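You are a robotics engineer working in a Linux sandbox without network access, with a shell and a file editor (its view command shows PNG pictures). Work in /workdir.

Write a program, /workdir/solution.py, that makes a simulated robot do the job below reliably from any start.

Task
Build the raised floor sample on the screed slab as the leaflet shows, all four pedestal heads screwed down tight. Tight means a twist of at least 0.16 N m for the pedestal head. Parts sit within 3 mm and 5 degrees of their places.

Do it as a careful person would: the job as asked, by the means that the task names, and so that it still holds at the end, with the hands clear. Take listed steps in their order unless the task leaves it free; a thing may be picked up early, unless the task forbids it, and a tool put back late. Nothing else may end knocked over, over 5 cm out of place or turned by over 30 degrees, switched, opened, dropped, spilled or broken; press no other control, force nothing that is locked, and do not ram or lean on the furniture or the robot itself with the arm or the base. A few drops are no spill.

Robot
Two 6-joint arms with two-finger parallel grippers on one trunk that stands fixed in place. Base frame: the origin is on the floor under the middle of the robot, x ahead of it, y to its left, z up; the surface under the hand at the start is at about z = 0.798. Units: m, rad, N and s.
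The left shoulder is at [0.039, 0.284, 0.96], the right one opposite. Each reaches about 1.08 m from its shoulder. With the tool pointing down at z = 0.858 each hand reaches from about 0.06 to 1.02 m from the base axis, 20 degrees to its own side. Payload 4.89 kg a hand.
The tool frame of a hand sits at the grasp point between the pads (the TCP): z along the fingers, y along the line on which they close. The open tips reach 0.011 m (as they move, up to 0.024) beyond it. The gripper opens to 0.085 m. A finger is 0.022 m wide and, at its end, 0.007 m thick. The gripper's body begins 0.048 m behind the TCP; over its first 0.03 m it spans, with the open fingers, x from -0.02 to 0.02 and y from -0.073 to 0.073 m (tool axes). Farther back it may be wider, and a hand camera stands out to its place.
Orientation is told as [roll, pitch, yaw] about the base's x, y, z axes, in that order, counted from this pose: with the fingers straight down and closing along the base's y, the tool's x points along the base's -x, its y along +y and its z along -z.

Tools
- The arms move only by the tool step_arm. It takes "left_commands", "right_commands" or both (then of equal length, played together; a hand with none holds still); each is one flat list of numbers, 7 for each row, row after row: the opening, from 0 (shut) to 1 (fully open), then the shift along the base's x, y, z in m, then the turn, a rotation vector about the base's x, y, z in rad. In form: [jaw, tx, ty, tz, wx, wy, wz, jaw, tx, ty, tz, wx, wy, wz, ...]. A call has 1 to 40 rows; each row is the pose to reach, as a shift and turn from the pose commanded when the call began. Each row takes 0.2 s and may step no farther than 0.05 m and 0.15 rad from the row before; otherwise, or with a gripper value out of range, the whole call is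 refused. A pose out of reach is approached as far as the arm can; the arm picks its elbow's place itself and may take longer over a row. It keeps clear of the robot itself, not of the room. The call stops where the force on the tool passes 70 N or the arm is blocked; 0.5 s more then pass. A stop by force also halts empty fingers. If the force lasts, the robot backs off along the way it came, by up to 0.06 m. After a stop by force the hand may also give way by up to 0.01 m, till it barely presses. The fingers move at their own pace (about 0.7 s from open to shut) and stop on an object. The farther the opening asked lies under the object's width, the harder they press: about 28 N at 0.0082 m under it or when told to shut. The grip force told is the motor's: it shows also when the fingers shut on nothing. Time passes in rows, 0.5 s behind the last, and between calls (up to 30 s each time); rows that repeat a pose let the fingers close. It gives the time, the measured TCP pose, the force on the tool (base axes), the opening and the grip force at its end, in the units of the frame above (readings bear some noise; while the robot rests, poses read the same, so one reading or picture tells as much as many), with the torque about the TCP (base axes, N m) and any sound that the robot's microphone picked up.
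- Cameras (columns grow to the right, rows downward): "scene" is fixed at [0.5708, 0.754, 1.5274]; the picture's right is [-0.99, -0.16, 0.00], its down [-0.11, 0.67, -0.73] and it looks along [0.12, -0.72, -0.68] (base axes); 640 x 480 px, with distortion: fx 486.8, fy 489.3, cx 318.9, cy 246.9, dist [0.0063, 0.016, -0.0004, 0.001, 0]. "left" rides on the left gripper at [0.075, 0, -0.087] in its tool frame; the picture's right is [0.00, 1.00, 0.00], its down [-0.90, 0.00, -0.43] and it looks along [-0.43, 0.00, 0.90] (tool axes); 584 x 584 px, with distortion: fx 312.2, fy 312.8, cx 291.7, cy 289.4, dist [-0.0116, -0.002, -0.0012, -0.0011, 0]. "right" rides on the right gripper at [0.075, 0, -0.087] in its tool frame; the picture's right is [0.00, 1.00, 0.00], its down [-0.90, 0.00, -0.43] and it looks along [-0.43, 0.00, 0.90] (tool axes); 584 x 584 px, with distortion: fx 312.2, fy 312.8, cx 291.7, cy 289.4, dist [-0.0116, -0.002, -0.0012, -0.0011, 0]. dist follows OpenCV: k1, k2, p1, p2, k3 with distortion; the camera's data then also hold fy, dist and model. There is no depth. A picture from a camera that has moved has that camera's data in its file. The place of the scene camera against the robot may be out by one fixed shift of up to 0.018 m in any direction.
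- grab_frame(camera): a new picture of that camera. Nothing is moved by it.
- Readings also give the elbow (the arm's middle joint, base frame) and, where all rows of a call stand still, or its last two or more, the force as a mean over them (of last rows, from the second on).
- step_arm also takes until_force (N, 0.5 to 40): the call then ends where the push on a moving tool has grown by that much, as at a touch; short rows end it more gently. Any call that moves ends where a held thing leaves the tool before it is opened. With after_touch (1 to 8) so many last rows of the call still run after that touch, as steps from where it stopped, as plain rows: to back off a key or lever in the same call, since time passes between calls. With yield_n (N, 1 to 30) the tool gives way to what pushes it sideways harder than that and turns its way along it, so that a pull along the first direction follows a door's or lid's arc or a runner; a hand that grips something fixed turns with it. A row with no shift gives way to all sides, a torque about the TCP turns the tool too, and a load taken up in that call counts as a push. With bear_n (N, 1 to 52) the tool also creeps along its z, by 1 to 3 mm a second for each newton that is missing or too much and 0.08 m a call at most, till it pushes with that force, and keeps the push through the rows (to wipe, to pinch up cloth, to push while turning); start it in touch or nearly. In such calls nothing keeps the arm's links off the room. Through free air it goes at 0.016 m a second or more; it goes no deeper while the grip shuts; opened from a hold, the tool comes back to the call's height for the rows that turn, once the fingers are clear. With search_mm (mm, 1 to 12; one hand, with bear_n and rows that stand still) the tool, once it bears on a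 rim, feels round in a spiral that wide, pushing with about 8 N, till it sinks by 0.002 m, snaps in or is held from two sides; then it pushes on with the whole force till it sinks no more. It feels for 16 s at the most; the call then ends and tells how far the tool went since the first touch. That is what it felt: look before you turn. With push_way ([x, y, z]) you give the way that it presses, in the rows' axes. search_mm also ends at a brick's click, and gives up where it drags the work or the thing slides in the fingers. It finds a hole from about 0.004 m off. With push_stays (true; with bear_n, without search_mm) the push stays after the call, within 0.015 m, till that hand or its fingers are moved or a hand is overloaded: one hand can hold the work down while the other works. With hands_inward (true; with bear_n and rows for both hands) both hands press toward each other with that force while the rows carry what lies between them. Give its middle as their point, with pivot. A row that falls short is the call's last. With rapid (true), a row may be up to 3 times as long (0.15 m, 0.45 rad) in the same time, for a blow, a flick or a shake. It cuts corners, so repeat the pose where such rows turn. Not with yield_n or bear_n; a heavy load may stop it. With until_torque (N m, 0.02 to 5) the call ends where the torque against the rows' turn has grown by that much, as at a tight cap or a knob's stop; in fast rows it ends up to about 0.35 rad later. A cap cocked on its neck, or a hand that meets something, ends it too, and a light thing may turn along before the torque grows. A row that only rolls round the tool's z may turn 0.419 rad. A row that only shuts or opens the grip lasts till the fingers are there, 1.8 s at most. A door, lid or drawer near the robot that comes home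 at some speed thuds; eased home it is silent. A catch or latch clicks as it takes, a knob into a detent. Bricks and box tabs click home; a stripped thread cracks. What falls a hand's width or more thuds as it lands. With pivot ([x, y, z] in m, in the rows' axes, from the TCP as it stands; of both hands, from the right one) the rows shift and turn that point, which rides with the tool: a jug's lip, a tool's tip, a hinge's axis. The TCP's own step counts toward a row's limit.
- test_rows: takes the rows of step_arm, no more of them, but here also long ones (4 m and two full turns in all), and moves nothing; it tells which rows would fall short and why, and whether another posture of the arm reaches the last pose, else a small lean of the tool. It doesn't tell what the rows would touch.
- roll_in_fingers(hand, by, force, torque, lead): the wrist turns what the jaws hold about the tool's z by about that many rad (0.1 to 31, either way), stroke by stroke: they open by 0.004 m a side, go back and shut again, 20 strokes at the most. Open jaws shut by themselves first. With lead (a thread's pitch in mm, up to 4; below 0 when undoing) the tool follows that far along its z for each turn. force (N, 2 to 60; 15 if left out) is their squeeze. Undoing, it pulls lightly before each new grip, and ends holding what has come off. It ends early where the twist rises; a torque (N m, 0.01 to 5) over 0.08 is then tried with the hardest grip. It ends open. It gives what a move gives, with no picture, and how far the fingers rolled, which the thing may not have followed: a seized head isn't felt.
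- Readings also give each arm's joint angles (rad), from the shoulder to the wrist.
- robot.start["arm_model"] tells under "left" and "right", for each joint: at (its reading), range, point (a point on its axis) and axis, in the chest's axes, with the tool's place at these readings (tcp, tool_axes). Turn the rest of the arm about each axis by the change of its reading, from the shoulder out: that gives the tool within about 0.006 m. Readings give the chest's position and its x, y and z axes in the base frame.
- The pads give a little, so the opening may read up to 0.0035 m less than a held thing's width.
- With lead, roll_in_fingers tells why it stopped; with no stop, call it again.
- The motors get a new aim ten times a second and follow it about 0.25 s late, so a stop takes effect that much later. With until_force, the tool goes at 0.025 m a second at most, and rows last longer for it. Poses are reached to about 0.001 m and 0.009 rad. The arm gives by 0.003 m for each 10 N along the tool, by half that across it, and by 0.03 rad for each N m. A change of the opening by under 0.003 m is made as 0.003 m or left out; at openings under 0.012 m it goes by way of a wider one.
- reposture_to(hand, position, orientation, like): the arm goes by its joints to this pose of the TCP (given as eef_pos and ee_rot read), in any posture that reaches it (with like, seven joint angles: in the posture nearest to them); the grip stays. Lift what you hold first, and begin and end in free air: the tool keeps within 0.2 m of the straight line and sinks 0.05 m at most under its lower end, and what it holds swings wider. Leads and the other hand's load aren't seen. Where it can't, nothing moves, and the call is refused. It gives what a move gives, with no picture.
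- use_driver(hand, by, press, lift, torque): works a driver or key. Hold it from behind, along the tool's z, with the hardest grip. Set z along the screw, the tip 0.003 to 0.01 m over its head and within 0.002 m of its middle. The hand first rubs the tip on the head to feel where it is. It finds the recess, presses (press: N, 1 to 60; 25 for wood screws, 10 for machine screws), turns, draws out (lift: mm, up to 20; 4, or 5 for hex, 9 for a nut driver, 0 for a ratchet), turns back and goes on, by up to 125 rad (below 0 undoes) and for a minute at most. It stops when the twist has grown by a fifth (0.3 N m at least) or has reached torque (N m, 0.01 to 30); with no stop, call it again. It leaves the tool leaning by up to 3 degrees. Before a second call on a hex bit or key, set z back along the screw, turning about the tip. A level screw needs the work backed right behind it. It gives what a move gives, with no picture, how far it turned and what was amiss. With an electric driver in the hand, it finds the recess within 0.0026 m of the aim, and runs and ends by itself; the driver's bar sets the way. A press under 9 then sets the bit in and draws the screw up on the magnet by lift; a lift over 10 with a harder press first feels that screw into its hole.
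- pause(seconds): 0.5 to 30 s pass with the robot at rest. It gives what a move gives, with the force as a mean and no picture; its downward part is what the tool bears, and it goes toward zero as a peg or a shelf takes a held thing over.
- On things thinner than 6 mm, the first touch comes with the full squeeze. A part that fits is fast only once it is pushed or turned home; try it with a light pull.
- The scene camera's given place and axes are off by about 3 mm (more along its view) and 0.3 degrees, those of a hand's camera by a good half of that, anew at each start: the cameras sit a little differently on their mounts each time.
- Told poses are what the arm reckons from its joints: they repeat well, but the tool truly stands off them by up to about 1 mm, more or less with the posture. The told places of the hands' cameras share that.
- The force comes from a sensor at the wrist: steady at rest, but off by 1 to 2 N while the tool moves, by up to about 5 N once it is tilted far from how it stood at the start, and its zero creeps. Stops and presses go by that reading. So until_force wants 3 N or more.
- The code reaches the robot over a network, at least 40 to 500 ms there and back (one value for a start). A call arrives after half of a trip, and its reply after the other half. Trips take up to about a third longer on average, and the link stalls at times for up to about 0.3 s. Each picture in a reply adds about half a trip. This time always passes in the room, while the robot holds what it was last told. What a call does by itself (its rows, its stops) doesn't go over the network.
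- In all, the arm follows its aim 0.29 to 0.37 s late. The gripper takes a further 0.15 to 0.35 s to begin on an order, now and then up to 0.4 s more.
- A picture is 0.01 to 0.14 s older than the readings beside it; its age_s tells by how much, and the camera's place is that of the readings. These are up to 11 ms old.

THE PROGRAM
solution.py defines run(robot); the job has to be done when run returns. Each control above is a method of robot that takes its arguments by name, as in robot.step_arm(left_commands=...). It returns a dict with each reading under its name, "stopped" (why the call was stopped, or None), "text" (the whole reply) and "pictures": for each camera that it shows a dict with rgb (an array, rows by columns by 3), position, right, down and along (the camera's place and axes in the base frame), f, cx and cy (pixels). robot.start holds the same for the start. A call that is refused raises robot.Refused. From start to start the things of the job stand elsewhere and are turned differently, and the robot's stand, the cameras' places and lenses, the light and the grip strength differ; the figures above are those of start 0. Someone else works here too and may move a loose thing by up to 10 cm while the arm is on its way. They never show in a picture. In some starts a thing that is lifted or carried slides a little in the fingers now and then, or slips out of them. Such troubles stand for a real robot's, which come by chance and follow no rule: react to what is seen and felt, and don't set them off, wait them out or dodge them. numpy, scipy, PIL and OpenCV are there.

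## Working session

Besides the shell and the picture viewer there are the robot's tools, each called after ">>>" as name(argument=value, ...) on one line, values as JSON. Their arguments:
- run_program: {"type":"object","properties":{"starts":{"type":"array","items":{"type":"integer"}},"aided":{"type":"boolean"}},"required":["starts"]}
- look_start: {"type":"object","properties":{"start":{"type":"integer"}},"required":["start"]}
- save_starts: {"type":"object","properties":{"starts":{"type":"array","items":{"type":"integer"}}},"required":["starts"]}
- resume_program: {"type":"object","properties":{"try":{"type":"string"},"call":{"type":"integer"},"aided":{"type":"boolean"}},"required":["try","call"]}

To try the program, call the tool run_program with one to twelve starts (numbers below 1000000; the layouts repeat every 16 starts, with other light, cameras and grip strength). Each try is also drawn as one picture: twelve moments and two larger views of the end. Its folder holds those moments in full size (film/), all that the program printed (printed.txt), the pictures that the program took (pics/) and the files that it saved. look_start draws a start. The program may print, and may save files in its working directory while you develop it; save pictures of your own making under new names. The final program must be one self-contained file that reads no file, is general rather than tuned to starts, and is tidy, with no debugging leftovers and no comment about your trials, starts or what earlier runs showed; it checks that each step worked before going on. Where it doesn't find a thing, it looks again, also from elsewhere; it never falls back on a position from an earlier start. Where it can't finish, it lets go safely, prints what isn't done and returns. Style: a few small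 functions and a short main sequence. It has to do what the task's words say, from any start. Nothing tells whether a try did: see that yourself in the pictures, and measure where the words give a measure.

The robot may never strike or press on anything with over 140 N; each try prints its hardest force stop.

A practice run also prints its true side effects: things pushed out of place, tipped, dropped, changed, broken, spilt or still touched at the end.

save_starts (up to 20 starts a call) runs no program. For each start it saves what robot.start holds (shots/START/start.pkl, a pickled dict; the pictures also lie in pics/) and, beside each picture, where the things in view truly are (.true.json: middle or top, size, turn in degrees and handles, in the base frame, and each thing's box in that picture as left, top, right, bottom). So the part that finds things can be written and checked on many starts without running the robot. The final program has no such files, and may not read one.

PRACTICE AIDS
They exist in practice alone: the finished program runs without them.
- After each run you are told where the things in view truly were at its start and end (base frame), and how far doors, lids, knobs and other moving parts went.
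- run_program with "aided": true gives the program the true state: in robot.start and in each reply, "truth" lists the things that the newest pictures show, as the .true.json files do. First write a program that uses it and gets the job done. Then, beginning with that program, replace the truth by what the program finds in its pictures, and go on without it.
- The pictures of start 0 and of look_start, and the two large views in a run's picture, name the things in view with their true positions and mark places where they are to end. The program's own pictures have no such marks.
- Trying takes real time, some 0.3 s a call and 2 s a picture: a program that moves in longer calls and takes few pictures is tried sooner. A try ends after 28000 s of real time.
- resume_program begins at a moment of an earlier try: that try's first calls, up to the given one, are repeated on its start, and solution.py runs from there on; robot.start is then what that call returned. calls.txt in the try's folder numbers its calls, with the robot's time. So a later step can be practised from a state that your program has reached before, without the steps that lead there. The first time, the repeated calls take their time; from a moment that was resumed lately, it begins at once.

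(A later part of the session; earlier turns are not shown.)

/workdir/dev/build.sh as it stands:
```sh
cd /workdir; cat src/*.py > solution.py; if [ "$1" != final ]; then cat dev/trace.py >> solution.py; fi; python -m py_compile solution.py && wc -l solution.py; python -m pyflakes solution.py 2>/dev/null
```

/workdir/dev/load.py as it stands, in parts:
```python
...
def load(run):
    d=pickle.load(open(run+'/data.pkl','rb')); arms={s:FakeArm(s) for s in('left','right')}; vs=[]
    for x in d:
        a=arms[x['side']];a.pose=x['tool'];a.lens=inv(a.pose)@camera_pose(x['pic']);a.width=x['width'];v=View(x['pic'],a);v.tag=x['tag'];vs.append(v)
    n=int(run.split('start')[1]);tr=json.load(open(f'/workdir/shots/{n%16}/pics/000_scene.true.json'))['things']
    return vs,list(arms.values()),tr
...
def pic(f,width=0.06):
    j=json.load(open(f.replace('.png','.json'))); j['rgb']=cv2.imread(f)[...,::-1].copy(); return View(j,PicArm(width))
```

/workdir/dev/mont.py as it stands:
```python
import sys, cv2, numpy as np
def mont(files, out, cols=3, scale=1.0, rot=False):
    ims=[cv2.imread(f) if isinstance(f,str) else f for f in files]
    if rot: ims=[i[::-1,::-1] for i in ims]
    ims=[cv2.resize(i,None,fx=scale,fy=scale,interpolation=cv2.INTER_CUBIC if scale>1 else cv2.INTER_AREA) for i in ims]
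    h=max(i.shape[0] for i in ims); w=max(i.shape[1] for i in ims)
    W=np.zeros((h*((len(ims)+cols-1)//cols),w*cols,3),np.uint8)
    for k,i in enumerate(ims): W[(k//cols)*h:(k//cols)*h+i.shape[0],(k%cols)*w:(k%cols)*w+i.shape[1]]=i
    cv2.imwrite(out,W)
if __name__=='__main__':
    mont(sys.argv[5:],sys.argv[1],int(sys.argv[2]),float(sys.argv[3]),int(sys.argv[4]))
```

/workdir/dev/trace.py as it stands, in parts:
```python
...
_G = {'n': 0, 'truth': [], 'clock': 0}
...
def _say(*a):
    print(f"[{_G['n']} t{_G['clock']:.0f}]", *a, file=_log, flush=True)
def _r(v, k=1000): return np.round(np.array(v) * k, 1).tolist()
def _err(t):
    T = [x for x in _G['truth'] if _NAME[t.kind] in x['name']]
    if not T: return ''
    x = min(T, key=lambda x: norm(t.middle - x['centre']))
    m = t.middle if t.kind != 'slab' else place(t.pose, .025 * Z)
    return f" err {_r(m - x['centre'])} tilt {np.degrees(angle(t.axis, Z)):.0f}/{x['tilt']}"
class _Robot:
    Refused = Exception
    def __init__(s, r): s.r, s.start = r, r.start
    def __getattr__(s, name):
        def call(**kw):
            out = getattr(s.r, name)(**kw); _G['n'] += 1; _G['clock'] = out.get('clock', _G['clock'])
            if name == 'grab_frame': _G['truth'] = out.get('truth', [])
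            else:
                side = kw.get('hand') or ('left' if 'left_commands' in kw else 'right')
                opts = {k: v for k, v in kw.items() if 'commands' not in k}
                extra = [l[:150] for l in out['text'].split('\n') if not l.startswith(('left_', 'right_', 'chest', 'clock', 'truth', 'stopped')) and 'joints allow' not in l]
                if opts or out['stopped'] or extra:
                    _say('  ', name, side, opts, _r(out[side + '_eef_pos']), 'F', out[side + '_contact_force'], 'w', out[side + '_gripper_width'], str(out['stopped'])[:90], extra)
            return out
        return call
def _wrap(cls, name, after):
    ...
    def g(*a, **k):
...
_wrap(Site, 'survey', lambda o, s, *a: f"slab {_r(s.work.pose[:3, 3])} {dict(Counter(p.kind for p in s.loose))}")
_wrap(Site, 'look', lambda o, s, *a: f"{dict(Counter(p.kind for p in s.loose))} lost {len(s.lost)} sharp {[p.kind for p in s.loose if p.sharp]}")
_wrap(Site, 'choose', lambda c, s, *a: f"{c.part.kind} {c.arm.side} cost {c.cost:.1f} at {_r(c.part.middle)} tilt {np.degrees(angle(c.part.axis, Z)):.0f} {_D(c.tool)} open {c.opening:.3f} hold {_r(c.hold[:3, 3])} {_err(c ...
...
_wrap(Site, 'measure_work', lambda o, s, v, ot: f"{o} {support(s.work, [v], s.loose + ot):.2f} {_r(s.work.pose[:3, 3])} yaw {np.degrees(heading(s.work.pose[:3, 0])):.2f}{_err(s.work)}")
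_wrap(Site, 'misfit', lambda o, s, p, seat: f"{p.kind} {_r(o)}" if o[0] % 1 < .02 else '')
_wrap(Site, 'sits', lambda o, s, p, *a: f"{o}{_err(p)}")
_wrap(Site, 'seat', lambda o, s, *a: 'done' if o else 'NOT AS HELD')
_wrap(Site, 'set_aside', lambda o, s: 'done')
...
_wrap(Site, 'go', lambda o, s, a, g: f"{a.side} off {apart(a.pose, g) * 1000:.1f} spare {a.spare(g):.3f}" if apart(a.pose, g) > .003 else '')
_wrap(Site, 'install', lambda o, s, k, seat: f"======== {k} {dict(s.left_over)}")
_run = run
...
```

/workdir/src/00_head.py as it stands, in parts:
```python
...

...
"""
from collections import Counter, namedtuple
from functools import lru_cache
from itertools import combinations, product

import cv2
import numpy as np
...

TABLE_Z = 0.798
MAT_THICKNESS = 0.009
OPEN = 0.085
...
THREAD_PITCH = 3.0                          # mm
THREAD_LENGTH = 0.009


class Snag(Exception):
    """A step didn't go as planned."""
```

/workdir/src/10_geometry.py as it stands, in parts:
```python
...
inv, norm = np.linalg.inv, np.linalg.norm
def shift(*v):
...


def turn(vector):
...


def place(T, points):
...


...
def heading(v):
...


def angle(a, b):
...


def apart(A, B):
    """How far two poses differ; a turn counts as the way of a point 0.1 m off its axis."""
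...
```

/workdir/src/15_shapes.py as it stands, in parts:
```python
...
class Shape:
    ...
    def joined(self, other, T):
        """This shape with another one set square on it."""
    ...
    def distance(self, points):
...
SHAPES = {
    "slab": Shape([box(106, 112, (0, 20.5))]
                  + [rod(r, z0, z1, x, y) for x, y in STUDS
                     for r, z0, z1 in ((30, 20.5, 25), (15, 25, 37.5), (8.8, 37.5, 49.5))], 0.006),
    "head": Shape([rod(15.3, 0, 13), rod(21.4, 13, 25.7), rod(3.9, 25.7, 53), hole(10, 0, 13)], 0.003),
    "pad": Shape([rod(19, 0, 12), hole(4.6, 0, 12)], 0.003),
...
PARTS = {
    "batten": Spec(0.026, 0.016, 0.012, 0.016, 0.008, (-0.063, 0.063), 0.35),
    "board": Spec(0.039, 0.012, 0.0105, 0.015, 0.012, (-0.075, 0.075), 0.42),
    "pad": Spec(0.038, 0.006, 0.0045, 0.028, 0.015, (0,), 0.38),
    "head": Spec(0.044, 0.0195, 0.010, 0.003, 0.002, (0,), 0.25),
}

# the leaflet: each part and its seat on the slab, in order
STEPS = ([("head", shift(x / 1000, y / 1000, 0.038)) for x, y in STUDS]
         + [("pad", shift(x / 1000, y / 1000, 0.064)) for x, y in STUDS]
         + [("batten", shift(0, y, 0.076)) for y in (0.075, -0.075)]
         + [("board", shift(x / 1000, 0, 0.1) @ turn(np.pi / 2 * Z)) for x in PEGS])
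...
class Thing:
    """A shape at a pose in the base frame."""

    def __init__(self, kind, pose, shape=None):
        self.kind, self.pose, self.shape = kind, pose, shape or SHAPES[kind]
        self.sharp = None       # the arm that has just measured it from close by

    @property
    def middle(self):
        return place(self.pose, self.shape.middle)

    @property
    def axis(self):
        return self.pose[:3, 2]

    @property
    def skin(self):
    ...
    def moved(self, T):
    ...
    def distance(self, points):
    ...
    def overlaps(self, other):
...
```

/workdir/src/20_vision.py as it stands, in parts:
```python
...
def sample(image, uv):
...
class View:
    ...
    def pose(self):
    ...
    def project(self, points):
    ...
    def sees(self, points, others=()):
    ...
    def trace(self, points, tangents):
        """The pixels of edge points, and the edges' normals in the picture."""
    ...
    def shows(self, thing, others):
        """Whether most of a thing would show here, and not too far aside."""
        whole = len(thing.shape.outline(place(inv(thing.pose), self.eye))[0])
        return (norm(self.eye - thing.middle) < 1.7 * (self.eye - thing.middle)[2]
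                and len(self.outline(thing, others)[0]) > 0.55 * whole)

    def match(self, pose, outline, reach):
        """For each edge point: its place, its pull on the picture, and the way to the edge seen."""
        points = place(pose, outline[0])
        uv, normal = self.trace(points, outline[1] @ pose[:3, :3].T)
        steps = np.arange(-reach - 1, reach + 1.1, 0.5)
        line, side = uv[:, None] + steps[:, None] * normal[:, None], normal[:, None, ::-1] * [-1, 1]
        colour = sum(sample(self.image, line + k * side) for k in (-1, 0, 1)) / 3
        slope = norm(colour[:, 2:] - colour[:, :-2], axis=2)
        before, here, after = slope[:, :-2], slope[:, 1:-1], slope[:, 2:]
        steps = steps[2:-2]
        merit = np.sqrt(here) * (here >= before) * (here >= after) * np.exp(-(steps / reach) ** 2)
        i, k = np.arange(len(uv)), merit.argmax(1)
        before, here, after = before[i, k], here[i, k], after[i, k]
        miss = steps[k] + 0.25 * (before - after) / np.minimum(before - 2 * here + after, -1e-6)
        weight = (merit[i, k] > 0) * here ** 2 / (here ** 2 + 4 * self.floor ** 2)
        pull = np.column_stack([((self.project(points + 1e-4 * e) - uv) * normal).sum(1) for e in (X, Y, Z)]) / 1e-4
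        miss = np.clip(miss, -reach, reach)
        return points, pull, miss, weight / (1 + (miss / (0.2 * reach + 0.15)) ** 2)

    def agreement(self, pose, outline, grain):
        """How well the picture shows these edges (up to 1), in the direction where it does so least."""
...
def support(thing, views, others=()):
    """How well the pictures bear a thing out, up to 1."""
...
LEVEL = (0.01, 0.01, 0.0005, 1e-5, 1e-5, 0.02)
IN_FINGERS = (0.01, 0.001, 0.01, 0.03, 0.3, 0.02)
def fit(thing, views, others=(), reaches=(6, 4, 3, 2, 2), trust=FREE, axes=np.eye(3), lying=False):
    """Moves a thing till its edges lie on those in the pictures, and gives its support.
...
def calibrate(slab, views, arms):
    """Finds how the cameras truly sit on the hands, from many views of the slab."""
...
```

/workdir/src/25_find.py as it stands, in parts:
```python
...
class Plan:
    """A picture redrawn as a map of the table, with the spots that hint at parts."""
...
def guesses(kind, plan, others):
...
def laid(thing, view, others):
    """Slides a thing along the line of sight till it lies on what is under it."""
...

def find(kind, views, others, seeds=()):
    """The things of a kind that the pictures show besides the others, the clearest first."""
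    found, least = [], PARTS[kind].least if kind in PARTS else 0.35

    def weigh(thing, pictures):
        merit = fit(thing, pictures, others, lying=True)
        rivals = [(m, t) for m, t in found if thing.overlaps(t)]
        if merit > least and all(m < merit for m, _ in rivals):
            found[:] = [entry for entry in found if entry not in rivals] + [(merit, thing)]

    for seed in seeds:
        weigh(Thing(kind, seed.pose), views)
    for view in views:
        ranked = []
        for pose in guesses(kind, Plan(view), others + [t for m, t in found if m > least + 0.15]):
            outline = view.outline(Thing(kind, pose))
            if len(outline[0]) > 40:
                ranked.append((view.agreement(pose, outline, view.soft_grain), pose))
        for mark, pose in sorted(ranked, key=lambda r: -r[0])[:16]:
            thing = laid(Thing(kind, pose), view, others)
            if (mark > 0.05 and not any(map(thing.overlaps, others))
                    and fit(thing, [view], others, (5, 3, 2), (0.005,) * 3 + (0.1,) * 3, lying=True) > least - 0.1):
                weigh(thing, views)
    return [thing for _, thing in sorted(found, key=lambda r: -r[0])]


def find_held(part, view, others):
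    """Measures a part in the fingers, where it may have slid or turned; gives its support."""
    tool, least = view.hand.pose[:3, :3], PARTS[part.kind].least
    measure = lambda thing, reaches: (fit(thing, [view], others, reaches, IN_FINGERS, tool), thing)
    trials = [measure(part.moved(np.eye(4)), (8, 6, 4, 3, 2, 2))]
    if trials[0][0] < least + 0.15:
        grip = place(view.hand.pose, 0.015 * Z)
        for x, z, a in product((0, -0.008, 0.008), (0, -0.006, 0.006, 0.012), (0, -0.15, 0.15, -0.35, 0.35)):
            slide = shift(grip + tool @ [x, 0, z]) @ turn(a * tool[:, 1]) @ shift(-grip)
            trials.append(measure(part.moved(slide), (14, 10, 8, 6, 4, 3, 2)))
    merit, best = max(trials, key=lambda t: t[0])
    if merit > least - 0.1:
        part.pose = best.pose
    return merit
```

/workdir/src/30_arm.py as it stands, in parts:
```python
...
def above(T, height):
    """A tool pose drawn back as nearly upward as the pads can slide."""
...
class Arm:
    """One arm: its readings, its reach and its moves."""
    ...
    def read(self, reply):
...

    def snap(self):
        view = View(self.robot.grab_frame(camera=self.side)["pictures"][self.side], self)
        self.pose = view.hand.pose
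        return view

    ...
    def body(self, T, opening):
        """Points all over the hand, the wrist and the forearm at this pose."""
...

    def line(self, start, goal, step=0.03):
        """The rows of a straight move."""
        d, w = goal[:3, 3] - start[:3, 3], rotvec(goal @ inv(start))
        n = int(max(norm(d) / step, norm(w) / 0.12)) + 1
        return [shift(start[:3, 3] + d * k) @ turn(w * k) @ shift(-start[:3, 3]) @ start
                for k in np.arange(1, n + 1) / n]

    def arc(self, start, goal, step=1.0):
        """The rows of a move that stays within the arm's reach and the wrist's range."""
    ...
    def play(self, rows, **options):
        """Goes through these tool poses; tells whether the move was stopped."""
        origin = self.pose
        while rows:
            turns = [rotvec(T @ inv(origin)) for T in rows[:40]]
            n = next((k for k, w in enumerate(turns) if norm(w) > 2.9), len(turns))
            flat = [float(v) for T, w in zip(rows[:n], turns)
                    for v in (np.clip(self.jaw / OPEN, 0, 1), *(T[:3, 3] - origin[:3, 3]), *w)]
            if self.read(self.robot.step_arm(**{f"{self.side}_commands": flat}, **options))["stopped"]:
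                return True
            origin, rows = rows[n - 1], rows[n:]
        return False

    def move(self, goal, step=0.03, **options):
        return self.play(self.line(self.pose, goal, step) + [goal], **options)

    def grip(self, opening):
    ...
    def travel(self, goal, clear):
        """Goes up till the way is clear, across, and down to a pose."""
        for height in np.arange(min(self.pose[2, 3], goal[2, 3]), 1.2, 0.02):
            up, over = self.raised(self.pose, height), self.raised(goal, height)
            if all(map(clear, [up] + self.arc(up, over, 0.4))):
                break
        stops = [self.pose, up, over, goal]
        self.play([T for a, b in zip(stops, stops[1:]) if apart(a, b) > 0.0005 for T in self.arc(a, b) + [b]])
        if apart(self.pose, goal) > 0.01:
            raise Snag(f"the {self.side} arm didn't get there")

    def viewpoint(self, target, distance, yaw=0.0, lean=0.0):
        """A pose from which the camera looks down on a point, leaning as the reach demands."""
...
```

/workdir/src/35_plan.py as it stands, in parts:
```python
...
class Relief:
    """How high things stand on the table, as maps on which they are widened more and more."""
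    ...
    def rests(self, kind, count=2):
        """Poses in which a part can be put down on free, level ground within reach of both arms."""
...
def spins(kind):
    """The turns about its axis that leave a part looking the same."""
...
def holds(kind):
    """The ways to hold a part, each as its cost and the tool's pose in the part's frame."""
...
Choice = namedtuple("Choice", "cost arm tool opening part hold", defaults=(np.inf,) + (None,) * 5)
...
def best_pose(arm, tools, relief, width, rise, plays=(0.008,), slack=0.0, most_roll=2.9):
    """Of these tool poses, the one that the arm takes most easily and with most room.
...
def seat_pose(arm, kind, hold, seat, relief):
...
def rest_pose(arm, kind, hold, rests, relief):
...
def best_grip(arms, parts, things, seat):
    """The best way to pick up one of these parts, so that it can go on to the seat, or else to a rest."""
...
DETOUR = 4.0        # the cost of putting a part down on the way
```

```bash
cd /workdir && cat > dev/t9.py <<'E'
exec(open('dev/load.py').read())
cv2.setNumThreads(1)
run=sys.argv[1]; n=int(run.split('start')[1]); tr=json.load(open(f'/workdir/shots/{n%16}/pics/000_scene.true.json'))['things']
c=[t for t in tr if 'slab' in t['name']][0]['centre']
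slab=Thing('slab',shift(c[0],c[1],.807));mat=Thing('mat',slab.pose@shift(.04,0,0));base=[slab,Thing('surrounds',mat.pose),Thing('ground',mat.pose)]
for f in sorted(glob.glob(run+'/pics/*t.png'))[int(sys.argv[2]):int(sys.argv[3])]:
    v=pic(f); things=list(base)
    for kind in PARTS:
        new=find(kind,[v],things)
        if kind=='head':
          for t in new:
            if abs(t.middle[:2]-c[:2]).max()<.1: continue
            P=place(t.pose,t.shape.skin*[.85,.85,1]);P=P[v.sees(P,things)]
            col=np.log(sample(v.image,v.project(P)[None])[0].clip(0)+10); w=col[:,0]-col[:,2]
            print(f[-13:],np.round(t.middle*1000),f"tilt {np.degrees(angle(t.axis,Z)):.0f} d {norm(t.middle-v.eye):.2f} sup {support(t,[v],things):.2f} warm",np.round(np.percentile(w,[10,50,75,90]),2), 'gap',round(min(base[2].distance(t.skin))*1000,1))
        things+=new
E
export OMP_NUM_THREADS=1; (python dev/t9.py runs/008_start47 24 60 > my/o1 & python dev/t9.py runs/008_start47 60 100 > my/o2; wait); cat my/o1 my/o2
```

```text
065_right.png [ 677. -226.  833.] tilt 0 d 0.15 sup 0.65 warm [0.02 0.03 0.03 0.04] gap -0.0
065_right.png [ 751. -226.  833.] tilt 0 d 0.17 sup 0.50 warm [0.02 0.03 0.04 0.08] gap -0.1
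072_right.png [ 677. -226.  833.] tilt 0 d 0.15 sup 0.63 warm [0.02 0.03 0.03 0.05] gap -0.1
072_right.png [ 778. -302.  825.] tilt 121 d 0.21 sup 0.37 warm [0.21 0.33 0.79 0.86] gap -0.2
072_right.png [ 867. -222.  828.] tilt 90 d 0.25 sup 0.31 warm [0.06 0.17 0.19 0.19] gap -0.2
102_right.png [ 600. -179.  828.] tilt 90 d 0.16 sup 0.29 warm [0.21 0.25 0.28 0.49] gap -0.2
104_right.png [841. -49. 832.] tilt 63 d 0.22 sup 0.26 warm [0.02 0.19 1.02 1.1 ] gap -0.4
124_right.png [ 900. -200.  828.] tilt 90 d 0.19 sup 0.68 warm [0.02 0.08 0.15 0.18] gap -0.2
129_right.png [ 881. -363.  815.] tilt 123 d 0.21 sup 0.84 warm [0.02 0.03 0.05 0.09] gap -0.3
131_right.png [559. -78. 821.] tilt 121 d 0.23 sup 0.35 warm [0.23 0.31 0.39 0.73] gap -0.1
131_right.png [484.  18. 814.] tilt 127 d 0.19 sup 0.25 warm [0.09 0.12 0.15 0.19] gap -0.3
136_right.png [469.  -1. 819.] tilt 90 d 0.18 sup 0.72 warm [0.02 0.12 0.16 0.23] gap -0.2
136_right.png [546. -68. 832.] tilt 64 d 0.21 sup 0.35 warm [0.24 0.3  0.38 0.72] gap -0.2
173_right.png [ 846. -261.  825.] tilt 119 d 0.49 sup 0.27 warm [0.21 0.91 1.09 1.11] gap -0.4
175_right.png [ 881. -363.  815.] tilt 123 d 0.18 sup 0.75 warm [0.01 0.03 0.1  0.16] gap -0.4
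175_right.png [ 879. -269.  823.] tilt 139 d 0.17 sup 0.33 warm [0.2  1.08 1.1  1.11] gap 2.1
187_right.png [455.  -5. 819.] tilt 90 d 0.18 sup 0.62 warm [0.01 0.04 0.17 0.27] gap -0.3
/203_left.png [827. -52. 836.] tilt 89 d 0.33 sup 0.37 warm [0.02 0.05 0.07 0.11] gap 7.3
/203_left.png [ 594. -137.  832.] tilt 64 d 0.23 sup 0.33 warm [0.31 0.5  0.58 0.61] gap -0.3
/214_left.png [858. -88. 822.] tilt 132 d 0.48 sup 0.28 warm [0.2  0.28 0.49 1.08] gap -0.3
/216_left.png [562. -83. 823.] tilt 129 d 0.38 sup 0.26 warm [0.24 0.29 0.35 0.53] gap -0.3
/218_left.png [694. 309. 828.] tilt 91 d 0.44 sup 0.45 warm [0.2  0.23 0.24 0.3 ] gap -0.3
/220_left.png [907. 296. 828.] tilt 91 d 0.45 sup 0.35 warm [0.16 0.17 0.18 0.26] gap -0.3
/226_left.png [907.  17. 828.] tilt 91 d 0.45 sup 0.25 warm [0.18 0.19 0.2  0.41] gap -0.3
229_right.png [559. -79. 829.] tilt 139 d 0.36 sup 0.27 warm [0.23 0.27 0.3  0.39] gap 10.9
231_right.png [ 774. -129.  833.] tilt 0 d 0.55 sup 0.33 warm [0.23 0.26 0.28 0.29] gap -0.0
231_right.png [452. -39. 819.] tilt 90 d 0.46 sup 0.29 warm [0.14 0.33 0.39 0.4 ] gap -0.2
233_right.png [863. -82. 823.] tilt 126 d 0.51 sup 0.42 warm [0.21 0.44 1.06 1.1 ] gap -0.3
236_right.png [ 870. -267.  822.] tilt 135 d 0.35 sup 0.43 warm [0.28 1.04 1.1  1.11] gap 0.7
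252_right.png [881. -68. 826.] tilt 130 d 0.39 sup 0.41 warm [0.24 1.07 1.1  1.12] gap 2.9
254_right.png [ 945. -101.  834.] tilt 58 d 0.20 sup 0.30 warm [0.21 0.73 0.81 0.88] gap -0.2
269_right.png [ 946. -101.  833.] tilt 59 d 0.20 sup 0.35 warm [0.18 0.74 0.83 0.9 ] gap -0.2
276_right.png [ 946. -101.  833.] tilt 59 d 0.20 sup 0.34 warm [0.26 0.74 0.83 0.89] gap -0.2
283_right.png [ 946. -101.  834.] tilt 59 d 0.20 sup 0.31 warm [0.25 0.74 0.83 0.89] gap -0.2
290_right.png [ 946. -101.  834.] tilt 58 d 0.20 sup 0.34 warm [0.2  0.73 0.82 0.88] gap -0.2
```

```bash
cd /workdir && python - <<'E'
import re
def sub(f,a,b):
    s=open(f).read(); assert s.count(a)==1,(f,a,s.count(a)); open(f,'w').write(s.replace(a,b))
sub('src/20_vision.py','''        """Whether most of a thing would show here, and not too far aside."""
        whole = len(thing.shape.outline(place(inv(thing.pose), self.eye))[0])
        return (norm(self.eye - thing.middle) < 1.7 * (self.eye - thing.middle)[2]
                and len(self.outline(thing, others)[0]) > 0.55 * whole)
''','''        """Whether most of a thing would show here, and not too far aside."""
        whole = len(thing.shape.outline(place(inv(thing.pose), self.eye))[0])
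        return (norm(self.eye - thing.middle) < max(1.7 * (self.eye - thing.middle)[2], CLOSE)
                and len(self.outline(thing, others)[0]) > 0.55 * whole)

    def grey(self, thing, others):
        """Whether the picture is grey where a thing would show."""
        points = place(thing.pose, thing.shape.core)
        points = points[self.sees(points, others)]
        if not len(points):
            return False
        red, _, blue = sample(self.image, self.project(points)).T + 10
        return (red < 1.4 * blue).mean() > 0.8
''')
sub('src/00_head.py','''TIGHT =''','''CLOSE = 0.25                                # how near the camera must be to measure a part well
TIGHT =''')
sub('src/15_shapes.py','''        self.sharp = None       # the arm that has just measured it from close by
''','''        self.merit = 0.0        # how well the pictures bore it out
        self.sharp = None       # the arm that has just measured it from close by
''')
s=open('src/25_find.py').read()
s=s[:s.index('def find(kind')]+'''def find(kind, views, others, seeds=()):
    """The things of a kind that the pictures show besides the others, the clearest first."""
    found, least = [], PARTS[kind].least if kind in PARTS else 0.35

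    def weigh(thing, view):
        thing.merit = fit(thing, views, others, lying=True)
        rivals = [t for t in found if thing.overlaps(t)]
        if all(m < thing.merit for m in [least] + [t.merit for t in rivals]) and (kind != "head" or view.grey(thing, others)):
            found[:] = [t for t in found if t not in rivals] + [thing]

    for seed in seeds:
        weigh(Thing(kind, seed.pose), views[0])
    for view in views:
        ranked = []
        for pose in guesses(kind, view.plan, others + [t for t in found if t.merit > least + 0.15]):
            outline = view.outline(Thing(kind, pose))
            if len(outline[0]) > 40:
                ranked.append((view.agreement(pose, outline, view.soft_grain), pose))
        for mark, pose in sorted(ranked, key=lambda r: -r[0])[:16]:
            thing = laid(Thing(kind, pose), view, others)
            if (mark > 0.05 and not any(map(thing.overlaps, others))
                    and fit(thing, [view], others, (5, 3, 2), (0.005,) * 3 + (0.1,) * 3, lying=True) > least - 0.1):
                weigh(thing, view)
    return sorted(found, key=lambda t: -t.merit)


def find_held(part, view, others):
    """Measures a part in the fingers, where it may have slid or turned; gives its support."""
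    tool, least = view.hand.pose[:3, :3], PARTS[part.kind].least
    squash = np.diag([1, min((view.arm.width + 0.001) / PARTS["pad"].width, 1) if part.kind == "pad" else 1, 1, 1])

    def measure(slide, reaches):
        thing = Thing(part.kind, slide @ part.pose @ squash)
        return fit(thing, [view], others, reaches, IN_FINGERS, tool), thing.pose @ inv(squash)

    trials = [measure(np.eye(4), (8, 6, 4, 3, 2, 2))]
    if trials[0][0] < least + 0.15:
        grip = place(view.hand.pose, 0.015 * Z)
        for x, z, a in product((0, -0.008, 0.008), (0, -0.006, 0.006, 0.012), (0, -0.15, 0.15, -0.35, 0.35)):
            slide = shift(grip + tool @ [x, 0, z]) @ turn(a * tool[:, 1]) @ shift(-grip)
            trials.append(measure(slide, (14, 10, 8, 6, 4, 3, 2)))
    merit, pose = max(trials, key=lambda t: t[0])
    if merit > least - 0.1:
        part.pose = pose
    return merit


def find_seated(kind, pose, view, others):
    """The part that the picture shows on the pins at this pose, or higher up on them, if there is one."""
    tilt = 0.001 if len(PARTS[kind].holes) == 1 else 0.05
    trials = [Thing(kind, shift(height * Z) @ pose) for height in (0, 0.005, 0.01)]
    for thing in trials:
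        thing.merit = fit(thing, [view], others, trust=(0.0002, 0.0002, 0.005, tilt, tilt, tilt))
    best = max(trials, key=lambda t: t.merit)
    return best if best.merit > PARTS[kind].least else None
'''
open('src/25_find.py','w').write(s)
sub('src/20_vision.py','''    @property
    def eye(self):''','''    @cached_property
    def plan(self):
        return Plan(self)

    @property
    def eye(self):''')
sub('src/00_head.py','from functools import lru_cache','from functools import cached_property, lru_cache')
sub('src/15_shapes.py','(0,), 0.25),','(0,), 0.28),')
E
python --version
```

```text
Python 3.13.15
```

```bash
cd /workdir && python - <<'E'
def sub(f,a,b):
    s=open(f).read(); assert s.count(a)==1,(f,a,s.count(a)); open(f,'w').write(s.replace(a,b))
s=open('src/20_vision.py').read()
a=s.index('    def grey(self'); b=s.index('    def match(self')
s=s[:a]+'''    def tinted(self, thing, others):
        """Whether the picture has a part's colour where the part would show."""
        low, high = TINTS.get(thing.kind, (0, np.inf))
        points = thing.middle + 0.85 * (thing.skin - thing.middle)
        points = points[self.sees(points, others)]
        if not len(points):
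            return False
        red, _, blue = sample(self.image, self.project(points)).T + 10
        return ((red > low * blue) & (red < high * blue)).mean() > 0.7

'''+s[b:]
open('src/20_vision.py','w').write(s)
sub('src/15_shapes.py','''# the leaflet: each''','''TINTS = {"head": (0, 1.4), "pad": (1.9, np.inf)}            # red over blue

# the leaflet: each''')
sub('src/25_find.py','''and (kind != "head" or view.grey(thing, others)):''','''and view.tinted(thing, others):''')
sub('src/25_find.py','''    return best if best.merit > PARTS[kind].least else None''','''    return best if best.merit > PARTS[kind].least and view.tinted(best, []) else None''')
sub('src/30_arm.py','''        if apart(self.pose, goal) > 0.01:
            raise Snag(f"the {self.side} arm didn't get there")
''','')
sub('src/30_arm.py','''            if self.read(self.robot.step_arm(**{f"{self.side}_commands": flat}, **options))["stopped"]:
''','''            if self.call(self.robot.step_arm, **{f"{self.side}_commands": flat}, **options)["stopped"]:
''')
sub('src/30_arm.py','''    def snap(self):''','''    def call(self, control, **arguments):
        try:
            return self.read(control(**arguments))
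        except self.robot.Refused as refusal:
            raise Snag(f"the robot refused a move ({refusal})")

    def snap(self):''')
sub('src/30_arm.py','''    def move(self, goal, step=0.03, **options):
        return self.play(self.line(self.pose, goal, step) + [goal], **options)
''','''    def feel(self, near, goal):
        """Goes to a pose by way of one near it, slowly at the end, and stops at a touch."""
        self.play(self.arc(self.pose, near, 0.4) + [near] + self.line(near, goal, 0.003) + [goal], until_force=5)

    def press(self, force, **options):
        self.play([self.pose] * 6, bear_n=force, push_way=[0, 0, -1], **options)
''')
sub('src/30_arm.py','def line(self, start, goal, step=0.03):','def line(self, start, goal, step):')
E
cat > src/40_site.py <<'E'
# ---------------------------------------------------------------- the job

class Site:
    """The robot, and what it knows of the things on the table."""

    def __init__(self, robot):
        self.arms = [Arm(robot, side) for side in ("left", "right")]
        self.robot, self.arm = robot, self.arms[0]
        self.work, self.fixed = None, []    # the slab with all that is built on it; the mat and the surrounds
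        self.loose, self.held = [], None
        self.hold = np.eye(4)               # the tool's pose in the frame of the held part
        self.lost = []                      # where parts were that are no longer there
        self.left_over = Counter(kind for kind, _ in STEPS)

    @property
    def things(self):
        return [self.work] * bool(self.work) + self.fixed + self.loose

    # moving

    def go(self, arm, goal):
        """Takes an arm to a pose, over everything on the table; the other arm gets out of the way first."""
        for other in self.arms:
            if other is not arm and goal is not arm.home and apart(other.pose, other.home) > 0.02:
                self.go(other, other.home)
        self.arm, relief = arm, Relief(self.things)
        floor = TABLE_Z + (0.055 if self.work else 0.16)
        load = place(inv(self.hold), self.held.shape.skin) if self.held else np.zeros((0, 3))

        def clear(T):
            points = np.vstack([arm.body(T, max(arm.width, arm.jaw)), place(T, load)])
            return (points[:, 2] > np.maximum(relief.height(points, -1), floor) + 0.008).all()

        arm.travel(goal, clear)
        self.check_grip()
        if apart(arm.pose, goal) > 0.01:
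            arm.misses.append(goal)
            raise Snag(f"the {arm.side} arm didn't get there")

    def rise(self):
        self.arm.play(self.arm.arc(self.arm.pose, self.arm.hover(self.arm.pose), 0.5))

    def check_grip(self):
        part = self.held
        if part and self.arm.width < PARTS[part.kind].width - 0.008:
            self.held = None
            self.lost.append(np.r_[self.arm.pose[:2, 3], TABLE_Z])
            raise Snag(f"the {part.kind} has slipped out")

    def let_go(self):
        arm, kind = self.arm, self.held.kind
        self.loose.append(Thing(kind, arm.pose @ inv(self.hold)))
        self.held = None
        arm.grip(min(max(arm.width, PARTS[kind].width) + 0.008, OPEN))
        self.rise()

    # looking

    def survey(self, round_=0):
        """Looks over the whole table with both hands, and lists what lies there."""
        views = []
        for arm in self.arms:
            arm.jaw = OPEN
            for x, y in ((0.48, 0.14), (0.48, 0.42), (0.68, 0.42), (0.88, 0.42), (0.88, 0.14), (0.68, 0.14)):
                target = np.array([x - 0.05 * (round_ % 3), (y - 0.09 * (round_ % 2)) * np.sign(arm.base[1]), TABLE_Z])
                self.go(arm, arm.viewpoint(target, 0.35, 0.7 * (round_ % 3) - heading(target - arm.base)))
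                views.append(arm.snap())
        if not self.work or fit(self.work, views, trust=LEVEL) < 0.3:
            self.find_slab(views)
        self.loose, self.lost = [], []
        for kind in PARTS:
            self.loose += find(kind, views, self.things)[:self.left_over[kind]] if self.left_over[kind] else []

    def find_slab(self, views):
        slabs = find("slab", views, [])
        if not slabs:
            raise Snag("the slab isn't to be seen")
        pose = slabs[0].pose
        pose = shift(*pose[:2, 3], TABLE_Z + MAT_THICKNESS) @ turn(heading(pose[:3, 0]) * Z)
        if self.work:
            self.work.pose = pose
            return
        slab, close = Thing("slab", pose), []
        for arm in self.arms[::-1]:
            for yaw, lean in ((0, 0.6), (0, 0), (1.6, 0), (2.7, 0), (-1.6, 0.1)):
                self.go(arm, arm.viewpoint(slab.middle, CLOSE, yaw, lean))
                close.append(arm.snap())
        calibrate(slab, views + close, self.arms)
        mat = Thing("mat", slab.pose @ shift(0.04, 0, 0))
        fit(mat, views, [slab], (16, 10, 6, 4, 2), LEVEL)
        self.work, self.fixed = slab, [mat, Thing("ground", mat.pose), Thing("surrounds", mat.pose)]

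    def look(self, arm, pose):
        """Takes a picture from a pose, and lets what it shows replace what was known of the parts in view."""
        self.go(arm, pose)
        view = arm.snap()
        for part in self.loose:
            part.sharp = None
        for kind in +self.left_over:
            old = [p for p in self.loose if p.kind == kind and view.shows(p, self.things)]
            self.loose = [p for p in self.loose if p not in old]
            new = find(kind, [view], self.things, old)
            for part in new:
                part.sharp = arm if norm(part.middle - view.eye) < CLOSE and view.shows(part, self.things) else None
            self.lost += [p.middle for p in old if not any(map(p.overlaps, new))]
            nearest_new = lambda p: min((norm(p.middle - n.middle) for n in new), default=0)
            unseen = sorted((p for p in self.loose if p.kind == kind), key=nearest_new, reverse=True)
            known = sorted(new + unseen, key=lambda p: -(p.merit if p in new else PARTS[kind].least + 0.15))
            self.loose = [p for p in self.loose if p.kind != kind] + known[:self.left_over[kind]]

    def look_down(self, spot, distance, yaw=0.0):
        arm = min(self.arms, key=lambda a: norm(a.base - spot) - 0.15 * (a is self.arm))
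        arm.jaw = OPEN
        self.look(arm, arm.viewpoint(spot, distance, yaw))

    def look_for_lost(self):
        """Looks from higher up, and then all over the table, for parts that have gone missing."""
        spots, missing = self.lost[-2:], lambda: len(self.loose) < self.left_over.total()
        for yaw, spot in product((0, 1.6), spots):
            if missing():
                self.look_down(spot, 0.3, yaw)
        if spots and missing():
            self.survey()
        self.lost = []

    def measure_work(self, view, others):
        work = self.work.moved(np.eye(4))
        if fit(work, [view], self.loose + others, (6, 4, 3, 2, 2), LEVEL) < 0.2:
            return False
        self.work = work
        return True

    def measure_held(self):
        """Makes sure that the part is still in the fingers, and sees how it sits there."""
        self.check_grip()
        arm, part = self.arm, self.held
        view = arm.snap()
        part.pose = arm.pose @ inv(self.hold)
        find_held(part, view, [self.work])
        self.hold = inv(part.pose) @ arm.pose
        return view

    def misfit(self, part, seat):
        """How far the part's holes are beside, and over, where they belong."""
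        holes = np.outer(PARTS[part.kind].holes, X)
        found = place(inv(self.work.pose @ seat) @ part.pose, holes)
        beside = min(norm((found - h)[:, :2], axis=1).max() for h in (holes, -holes))
        return beside if angle(part.axis, Z) < 0.15 else np.inf, found[:, 2].max()

    def inspect(self, kind, seat):
        """How high over its seat a part stands on the pins there; None if no picture shows one."""
        for yaw in (None, 0, 1.6):
            pose = self.work.pose @ seat
            if yaw is not None:
                self.go(self.arm, self.arm.viewpoint(pose[:3, 3], 0.2, yaw, 0.4))
            view = self.arm.snap()
            self.measure_work(view, [Thing(kind, pose)])
            part = find_seated(kind, self.work.pose @ seat, view, [self.work])
            if part and self.misfit(part, seat)[0] < 0.0025:
                self.loose = [p for p in self.loose if p.kind != kind or self.misfit(p, seat)[0] > 0.01]
                return self.misfit(part, seat)[1]
        return None

    # handling

    def choose(self, kind, seat):
        """The grip to take next: what lies on the work comes first, and a neighbour last."""
        mine = [p for p in self.loose if p.kind == kind]
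        on_work = [p for p in self.loose if np.abs(place(inv(self.work.pose), p.middle)[:2]).max() < 0.11]
        neighbours = sorted((p for p in self.loose if p.kind != kind and mine),
                            key=lambda p: min(p.distance(m.middle)[0] for m in mine))
        for parts in [[p] for p in on_work] + [mine] + [[p] for p in neighbours[:3]]:
            goal = self.work.pose @ seat if parts and parts[0].kind == kind else None
            choice = best_grip(self.arms, parts, self.things, goal)
            if choice.part:
                return choice
        return None

    def fetch(self, kind, seat):
        """Finds the next part, looks at it from close by and picks it up."""
        for round_ in range(1, 10):
            self.look_for_lost()
            choice = self.choose(kind, seat)
            if not choice:
                self.survey(round_)
                continue
            arm, part, hover = choice.arm, choice.part, choice.arm.hover(choice.tool)
            if part.sharp is arm and (1 < round_ and apart(arm.pose, hover) < 0.03 or 3 < round_):
                self.grasp(choice)
                self.loose.remove(part)
                self.held, self.hold = part, choice.hold
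                self.rise()
                self.measure_held()
                return
            arm.jaw = choice.opening
            self.look(arm, hover if round_ < 4 or round_ % 2 else arm.viewpoint(part.middle, 0.2, 0.8 * round_ - 4))
        raise Snag(f"no {kind} can be found and gripped")

    def grasp(self, choice):
        arm, tool, part = choice.arm, choice.tool, choice.part
        arm.jaw, part.sharp = choice.opening, None
        self.go(arm, arm.hover(tool))
        arm.feel(above(tool, 0.015), tool)
        if norm((arm.pose - tool)[:3, 3]) > 0.004:
            arm.misses.append(tool)
            self.rise()
            raise Snag(f"the fingers met something over the {part.kind}")
        arm.grip(0)
        if not -0.007 < arm.width - PARTS[part.kind].width < 0.004:
            arm.grip(choice.opening)
            self.rise()
            self.loose = [p for p in self.loose if p is not part]
            self.lost.append(part.middle)
            raise Snag(f"the fingers missed the {part.kind}")

    def set_aside(self):
        """Puts the held part down on free table."""
        arm, kind, relief = self.arm, self.held.kind, Relief(self.things)
        for _ in range(3):
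            rest, hold = rest_pose(arm, kind, self.hold, relief.rests(kind, 4), relief), self.hold
            if not rest.arm:
                raise Snag(f"there is no room to put the {kind} down")
            self.go(arm, arm.hover(rest.tool))
            self.measure_held()
            if apart(hold, self.hold) < 0.008:
                break
        tool = rest.tool @ inv(hold) @ self.hold
        arm.feel(shift(0.012 * Z) @ tool, shift(-0.008 * Z) @ tool)
        self.check_grip()
        self.let_go()

    def set_on(self, seat):
        """Sets the held part on its pins and lets it go; tells whether it could go on as it is held."""
        arm, part, spec = self.arm, self.held, PARTS[self.held.kind]
        for _ in range(7):
            choice = seat_pose(arm, part.kind, self.hold, self.work.pose @ seat, Relief(self.things))
            if choice.cost > DETOUR:
                return False
            over = shift((spec.pin + 0.008) * Z) @ choice.tool
            if apart(arm.pose, over) > 0.012:
                self.go(arm, over)
                if not self.measure_work(self.measure_held(), [part]):
                    return False
                continue
            arm.feel(over, shift(-0.001 * Z) @ choice.tool)
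            if (arm.pose - choice.tool)[2, 3] > spec.slack + 0.002:
                arm.press(8, search_mm=4)
            self.measure_work(self.measure_held(), [part])
            beside, height = self.misfit(part, seat)
            if beside < 0.0025 and height < spec.slack + 0.001:
                self.let_go()
                return True
            self.rise()
        return False

    def bring(self, kind, seat):
        """Brings a part to a seat, putting it or what is in its way aside first where that is needed."""
        for _ in range(8):
            if not self.held:
                self.fetch(kind, seat)
            if self.held.kind == kind and self.set_on(seat):
                return
            self.set_aside()
        raise Snag(f"no {kind} can be brought to its seat")

    def tighten(self, seat):
        """Grips the head that stands there from above, and screws it down."""
        upright = next(hold for _, hold in holds("head") if hold[2, 2] < -0.999)
        tools, relief = self.work.pose @ seat @ spins("head") @ upright, Relief(self.things)
        grips = [best_pose(arm, tools, relief, PARTS["head"].width, 0.015, (0.016,), most_roll=1.2) for arm in self.arms]
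        arm, tool, opening = min(grips, key=lambda g: g.cost + 0.4 * (g.arm is not self.arm))[1:4]
        if not arm:
            raise Snag("no arm reaches the stud")
        arm.jaw, tool = opening, inv(self.work.pose) @ tool
        self.go(arm, arm.hover(self.work.pose @ tool))
        head = Thing("head", self.work.pose @ seat)
        self.measure_work(arm.snap(), [head])
        self.grasp(Choice(0, arm, self.work.pose @ tool, opening, head))
        arm.press(6)
        for _ in range(4):
            end = arm.call(self.robot.roll_in_fingers, hand=arm.side, by=31, torque=TIGHT, lead=THREAD_PITCH)["stopped"]
            if end:
                break
        arm.jaw = arm.width
        self.rise()
        if "torque" not in str(end):
            raise Snag("the head doesn't come tight")

    def install(self, kind, seat):
        """Does one step of the leaflet; after a snag it goes on from how things then stand."""
        height, loose = None, kind == "head"
        for attempt in range(14):
            try:
                height = self.inspect(kind, seat) if attempt and not self.held else None
                if height is not None and height < 0.0025 and not loose:
                    self.work.shape = self.work.shape.joined(SHAPES[kind], seat)
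                    self.left_over[kind] -= 1
                    return
                if height is not None and kind == "head":
                    self.tighten(shift(np.clip(height, 0, THREAD_LENGTH) * Z) @ seat)
                    loose = False
                else:
                    self.lost += [place(self.work.pose, seat[:3, 3])] * (attempt > 0 and not self.lost)
                    loose = kind == "head"
                    self.bring(kind, shift(THREAD_LENGTH * loose * Z) @ seat)
            except Snag as snag:
                print("Trying again, since", snag)
        raise Snag(f"the {kind} won't go on")

    def stand_back(self):
        """Puts down what is still held, and takes the hands clear."""
        for step in [self.set_aside] * bool(self.held) + [lambda: self.go(self.arm, self.arm.home)]:
            try:
                step()
            except Snag as snag:
                print("In standing back,", snag)


def run(robot):
    site = Site(robot)
    try:
        site.survey()
        for kind, seat in STEPS:
            site.install(kind, seat)
        print("The floor sample is built.")
    except Snag as snag:
        print(f"Stopped, since {snag}. Not fitted: {dict(+site.left_over)}")
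    site.stand_back()
E
python - <<'E'
s=open('/workdir/dev/trace.py').read()
s=s.replace("    Refused = Exception\n    def __init__(s, r): s.r, s.start = r, r.start","    def __init__(s, r): s.r, s.start, s.Refused = r, r.start, r.Refused")
s=s.replace("""_wrap(Site, 'sits', lambda o, s, p, *a: f"{o}{_err(p)}")
_wrap(Site, 'seat', lambda o, s, *a: 'done' if o else 'NOT AS HELD')""","""_wrap(None, 'find_seated', lambda o, k, *a: f"{o.merit:.2f}{_err(o)}" if o else 'NOTHING')
_wrap(Site, 'inspect', lambda o, *a: f"height {o and round(o * 1000, 1)}")
_wrap(Site, 'set_on', lambda o, s, *a: 'done' if o else 'NOT AS HELD')""")
s=s.replace("""if o[0] % 1 < .02 else ''""","""if o[0] < .02 else ''""")
s=s.replace("""sharp {[p.kind for p in s.loose if p.sharp]}""","""sharp {[p.kind + f' {p.merit:.2f}' for p in s.loose if p.sharp]}""")
s=s.replace("""            if name == 'grab_frame': _G['truth'] = out.get('truth', [])
""","""            if name == 'grab_frame':
                _G['truth'] = out.get('truth', []); _say('  snap', kw['camera'], _r(out['pictures'][kw['camera']]['position']))
""")
s=s.replace("""_wrap(Site, 'install', lambda o, s, k, seat: f"======== {k} {dict(s.left_over)}")""","""def _next(s):
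    n = len(STEPS) - s.left_over.total()
    if n == len(STEPS): return ''
    k, seat = STEPS[n]; m = []
    for h in (0, .005, .01):
        t = Thing(k, shift(h * Z) @ s.work.pose @ seat); tl = .001 if k in ('head', 'pad') else .05
        m.append(fit(t, [_G['view']], [s.work], trust=(.0002, .0002, .005, tl, tl, tl)))
    return f'empty next seat {k} {max(m):.2f}'
_wrap(Arm, 'snap', lambda o, a: _G.update(view=o))
_wrap(Site, 'install', lambda o, s, k, seat: f"======== {k} {dict(s.left_over)} {_next(s)}")""")
open('/workdir/dev/trace.py','w').write(s)
E
cat > dev/lg.sh <<'E'
#!/bin/bash
# lg.sh RUN FROM TO [width]: the log between two calls
awk -F'[][ ]' -v a=$2 -v b=$3 '$2>=a && $2<=b' /workdir/runs/$1/log.txt | grep -v '  snap' | sed -e 's/ (0\.[0-9]s)//' -e "s/'//g" -e 's/the force on the tool changed by as much as was asked.*/touch/' -e 's/ None \[\]//' -e 's/    step_arm//' | cut -c1-${4:-190}
E
chmod +x dev/lg.sh; bash dev/build.sh
```

```text
1344 solution.py
```

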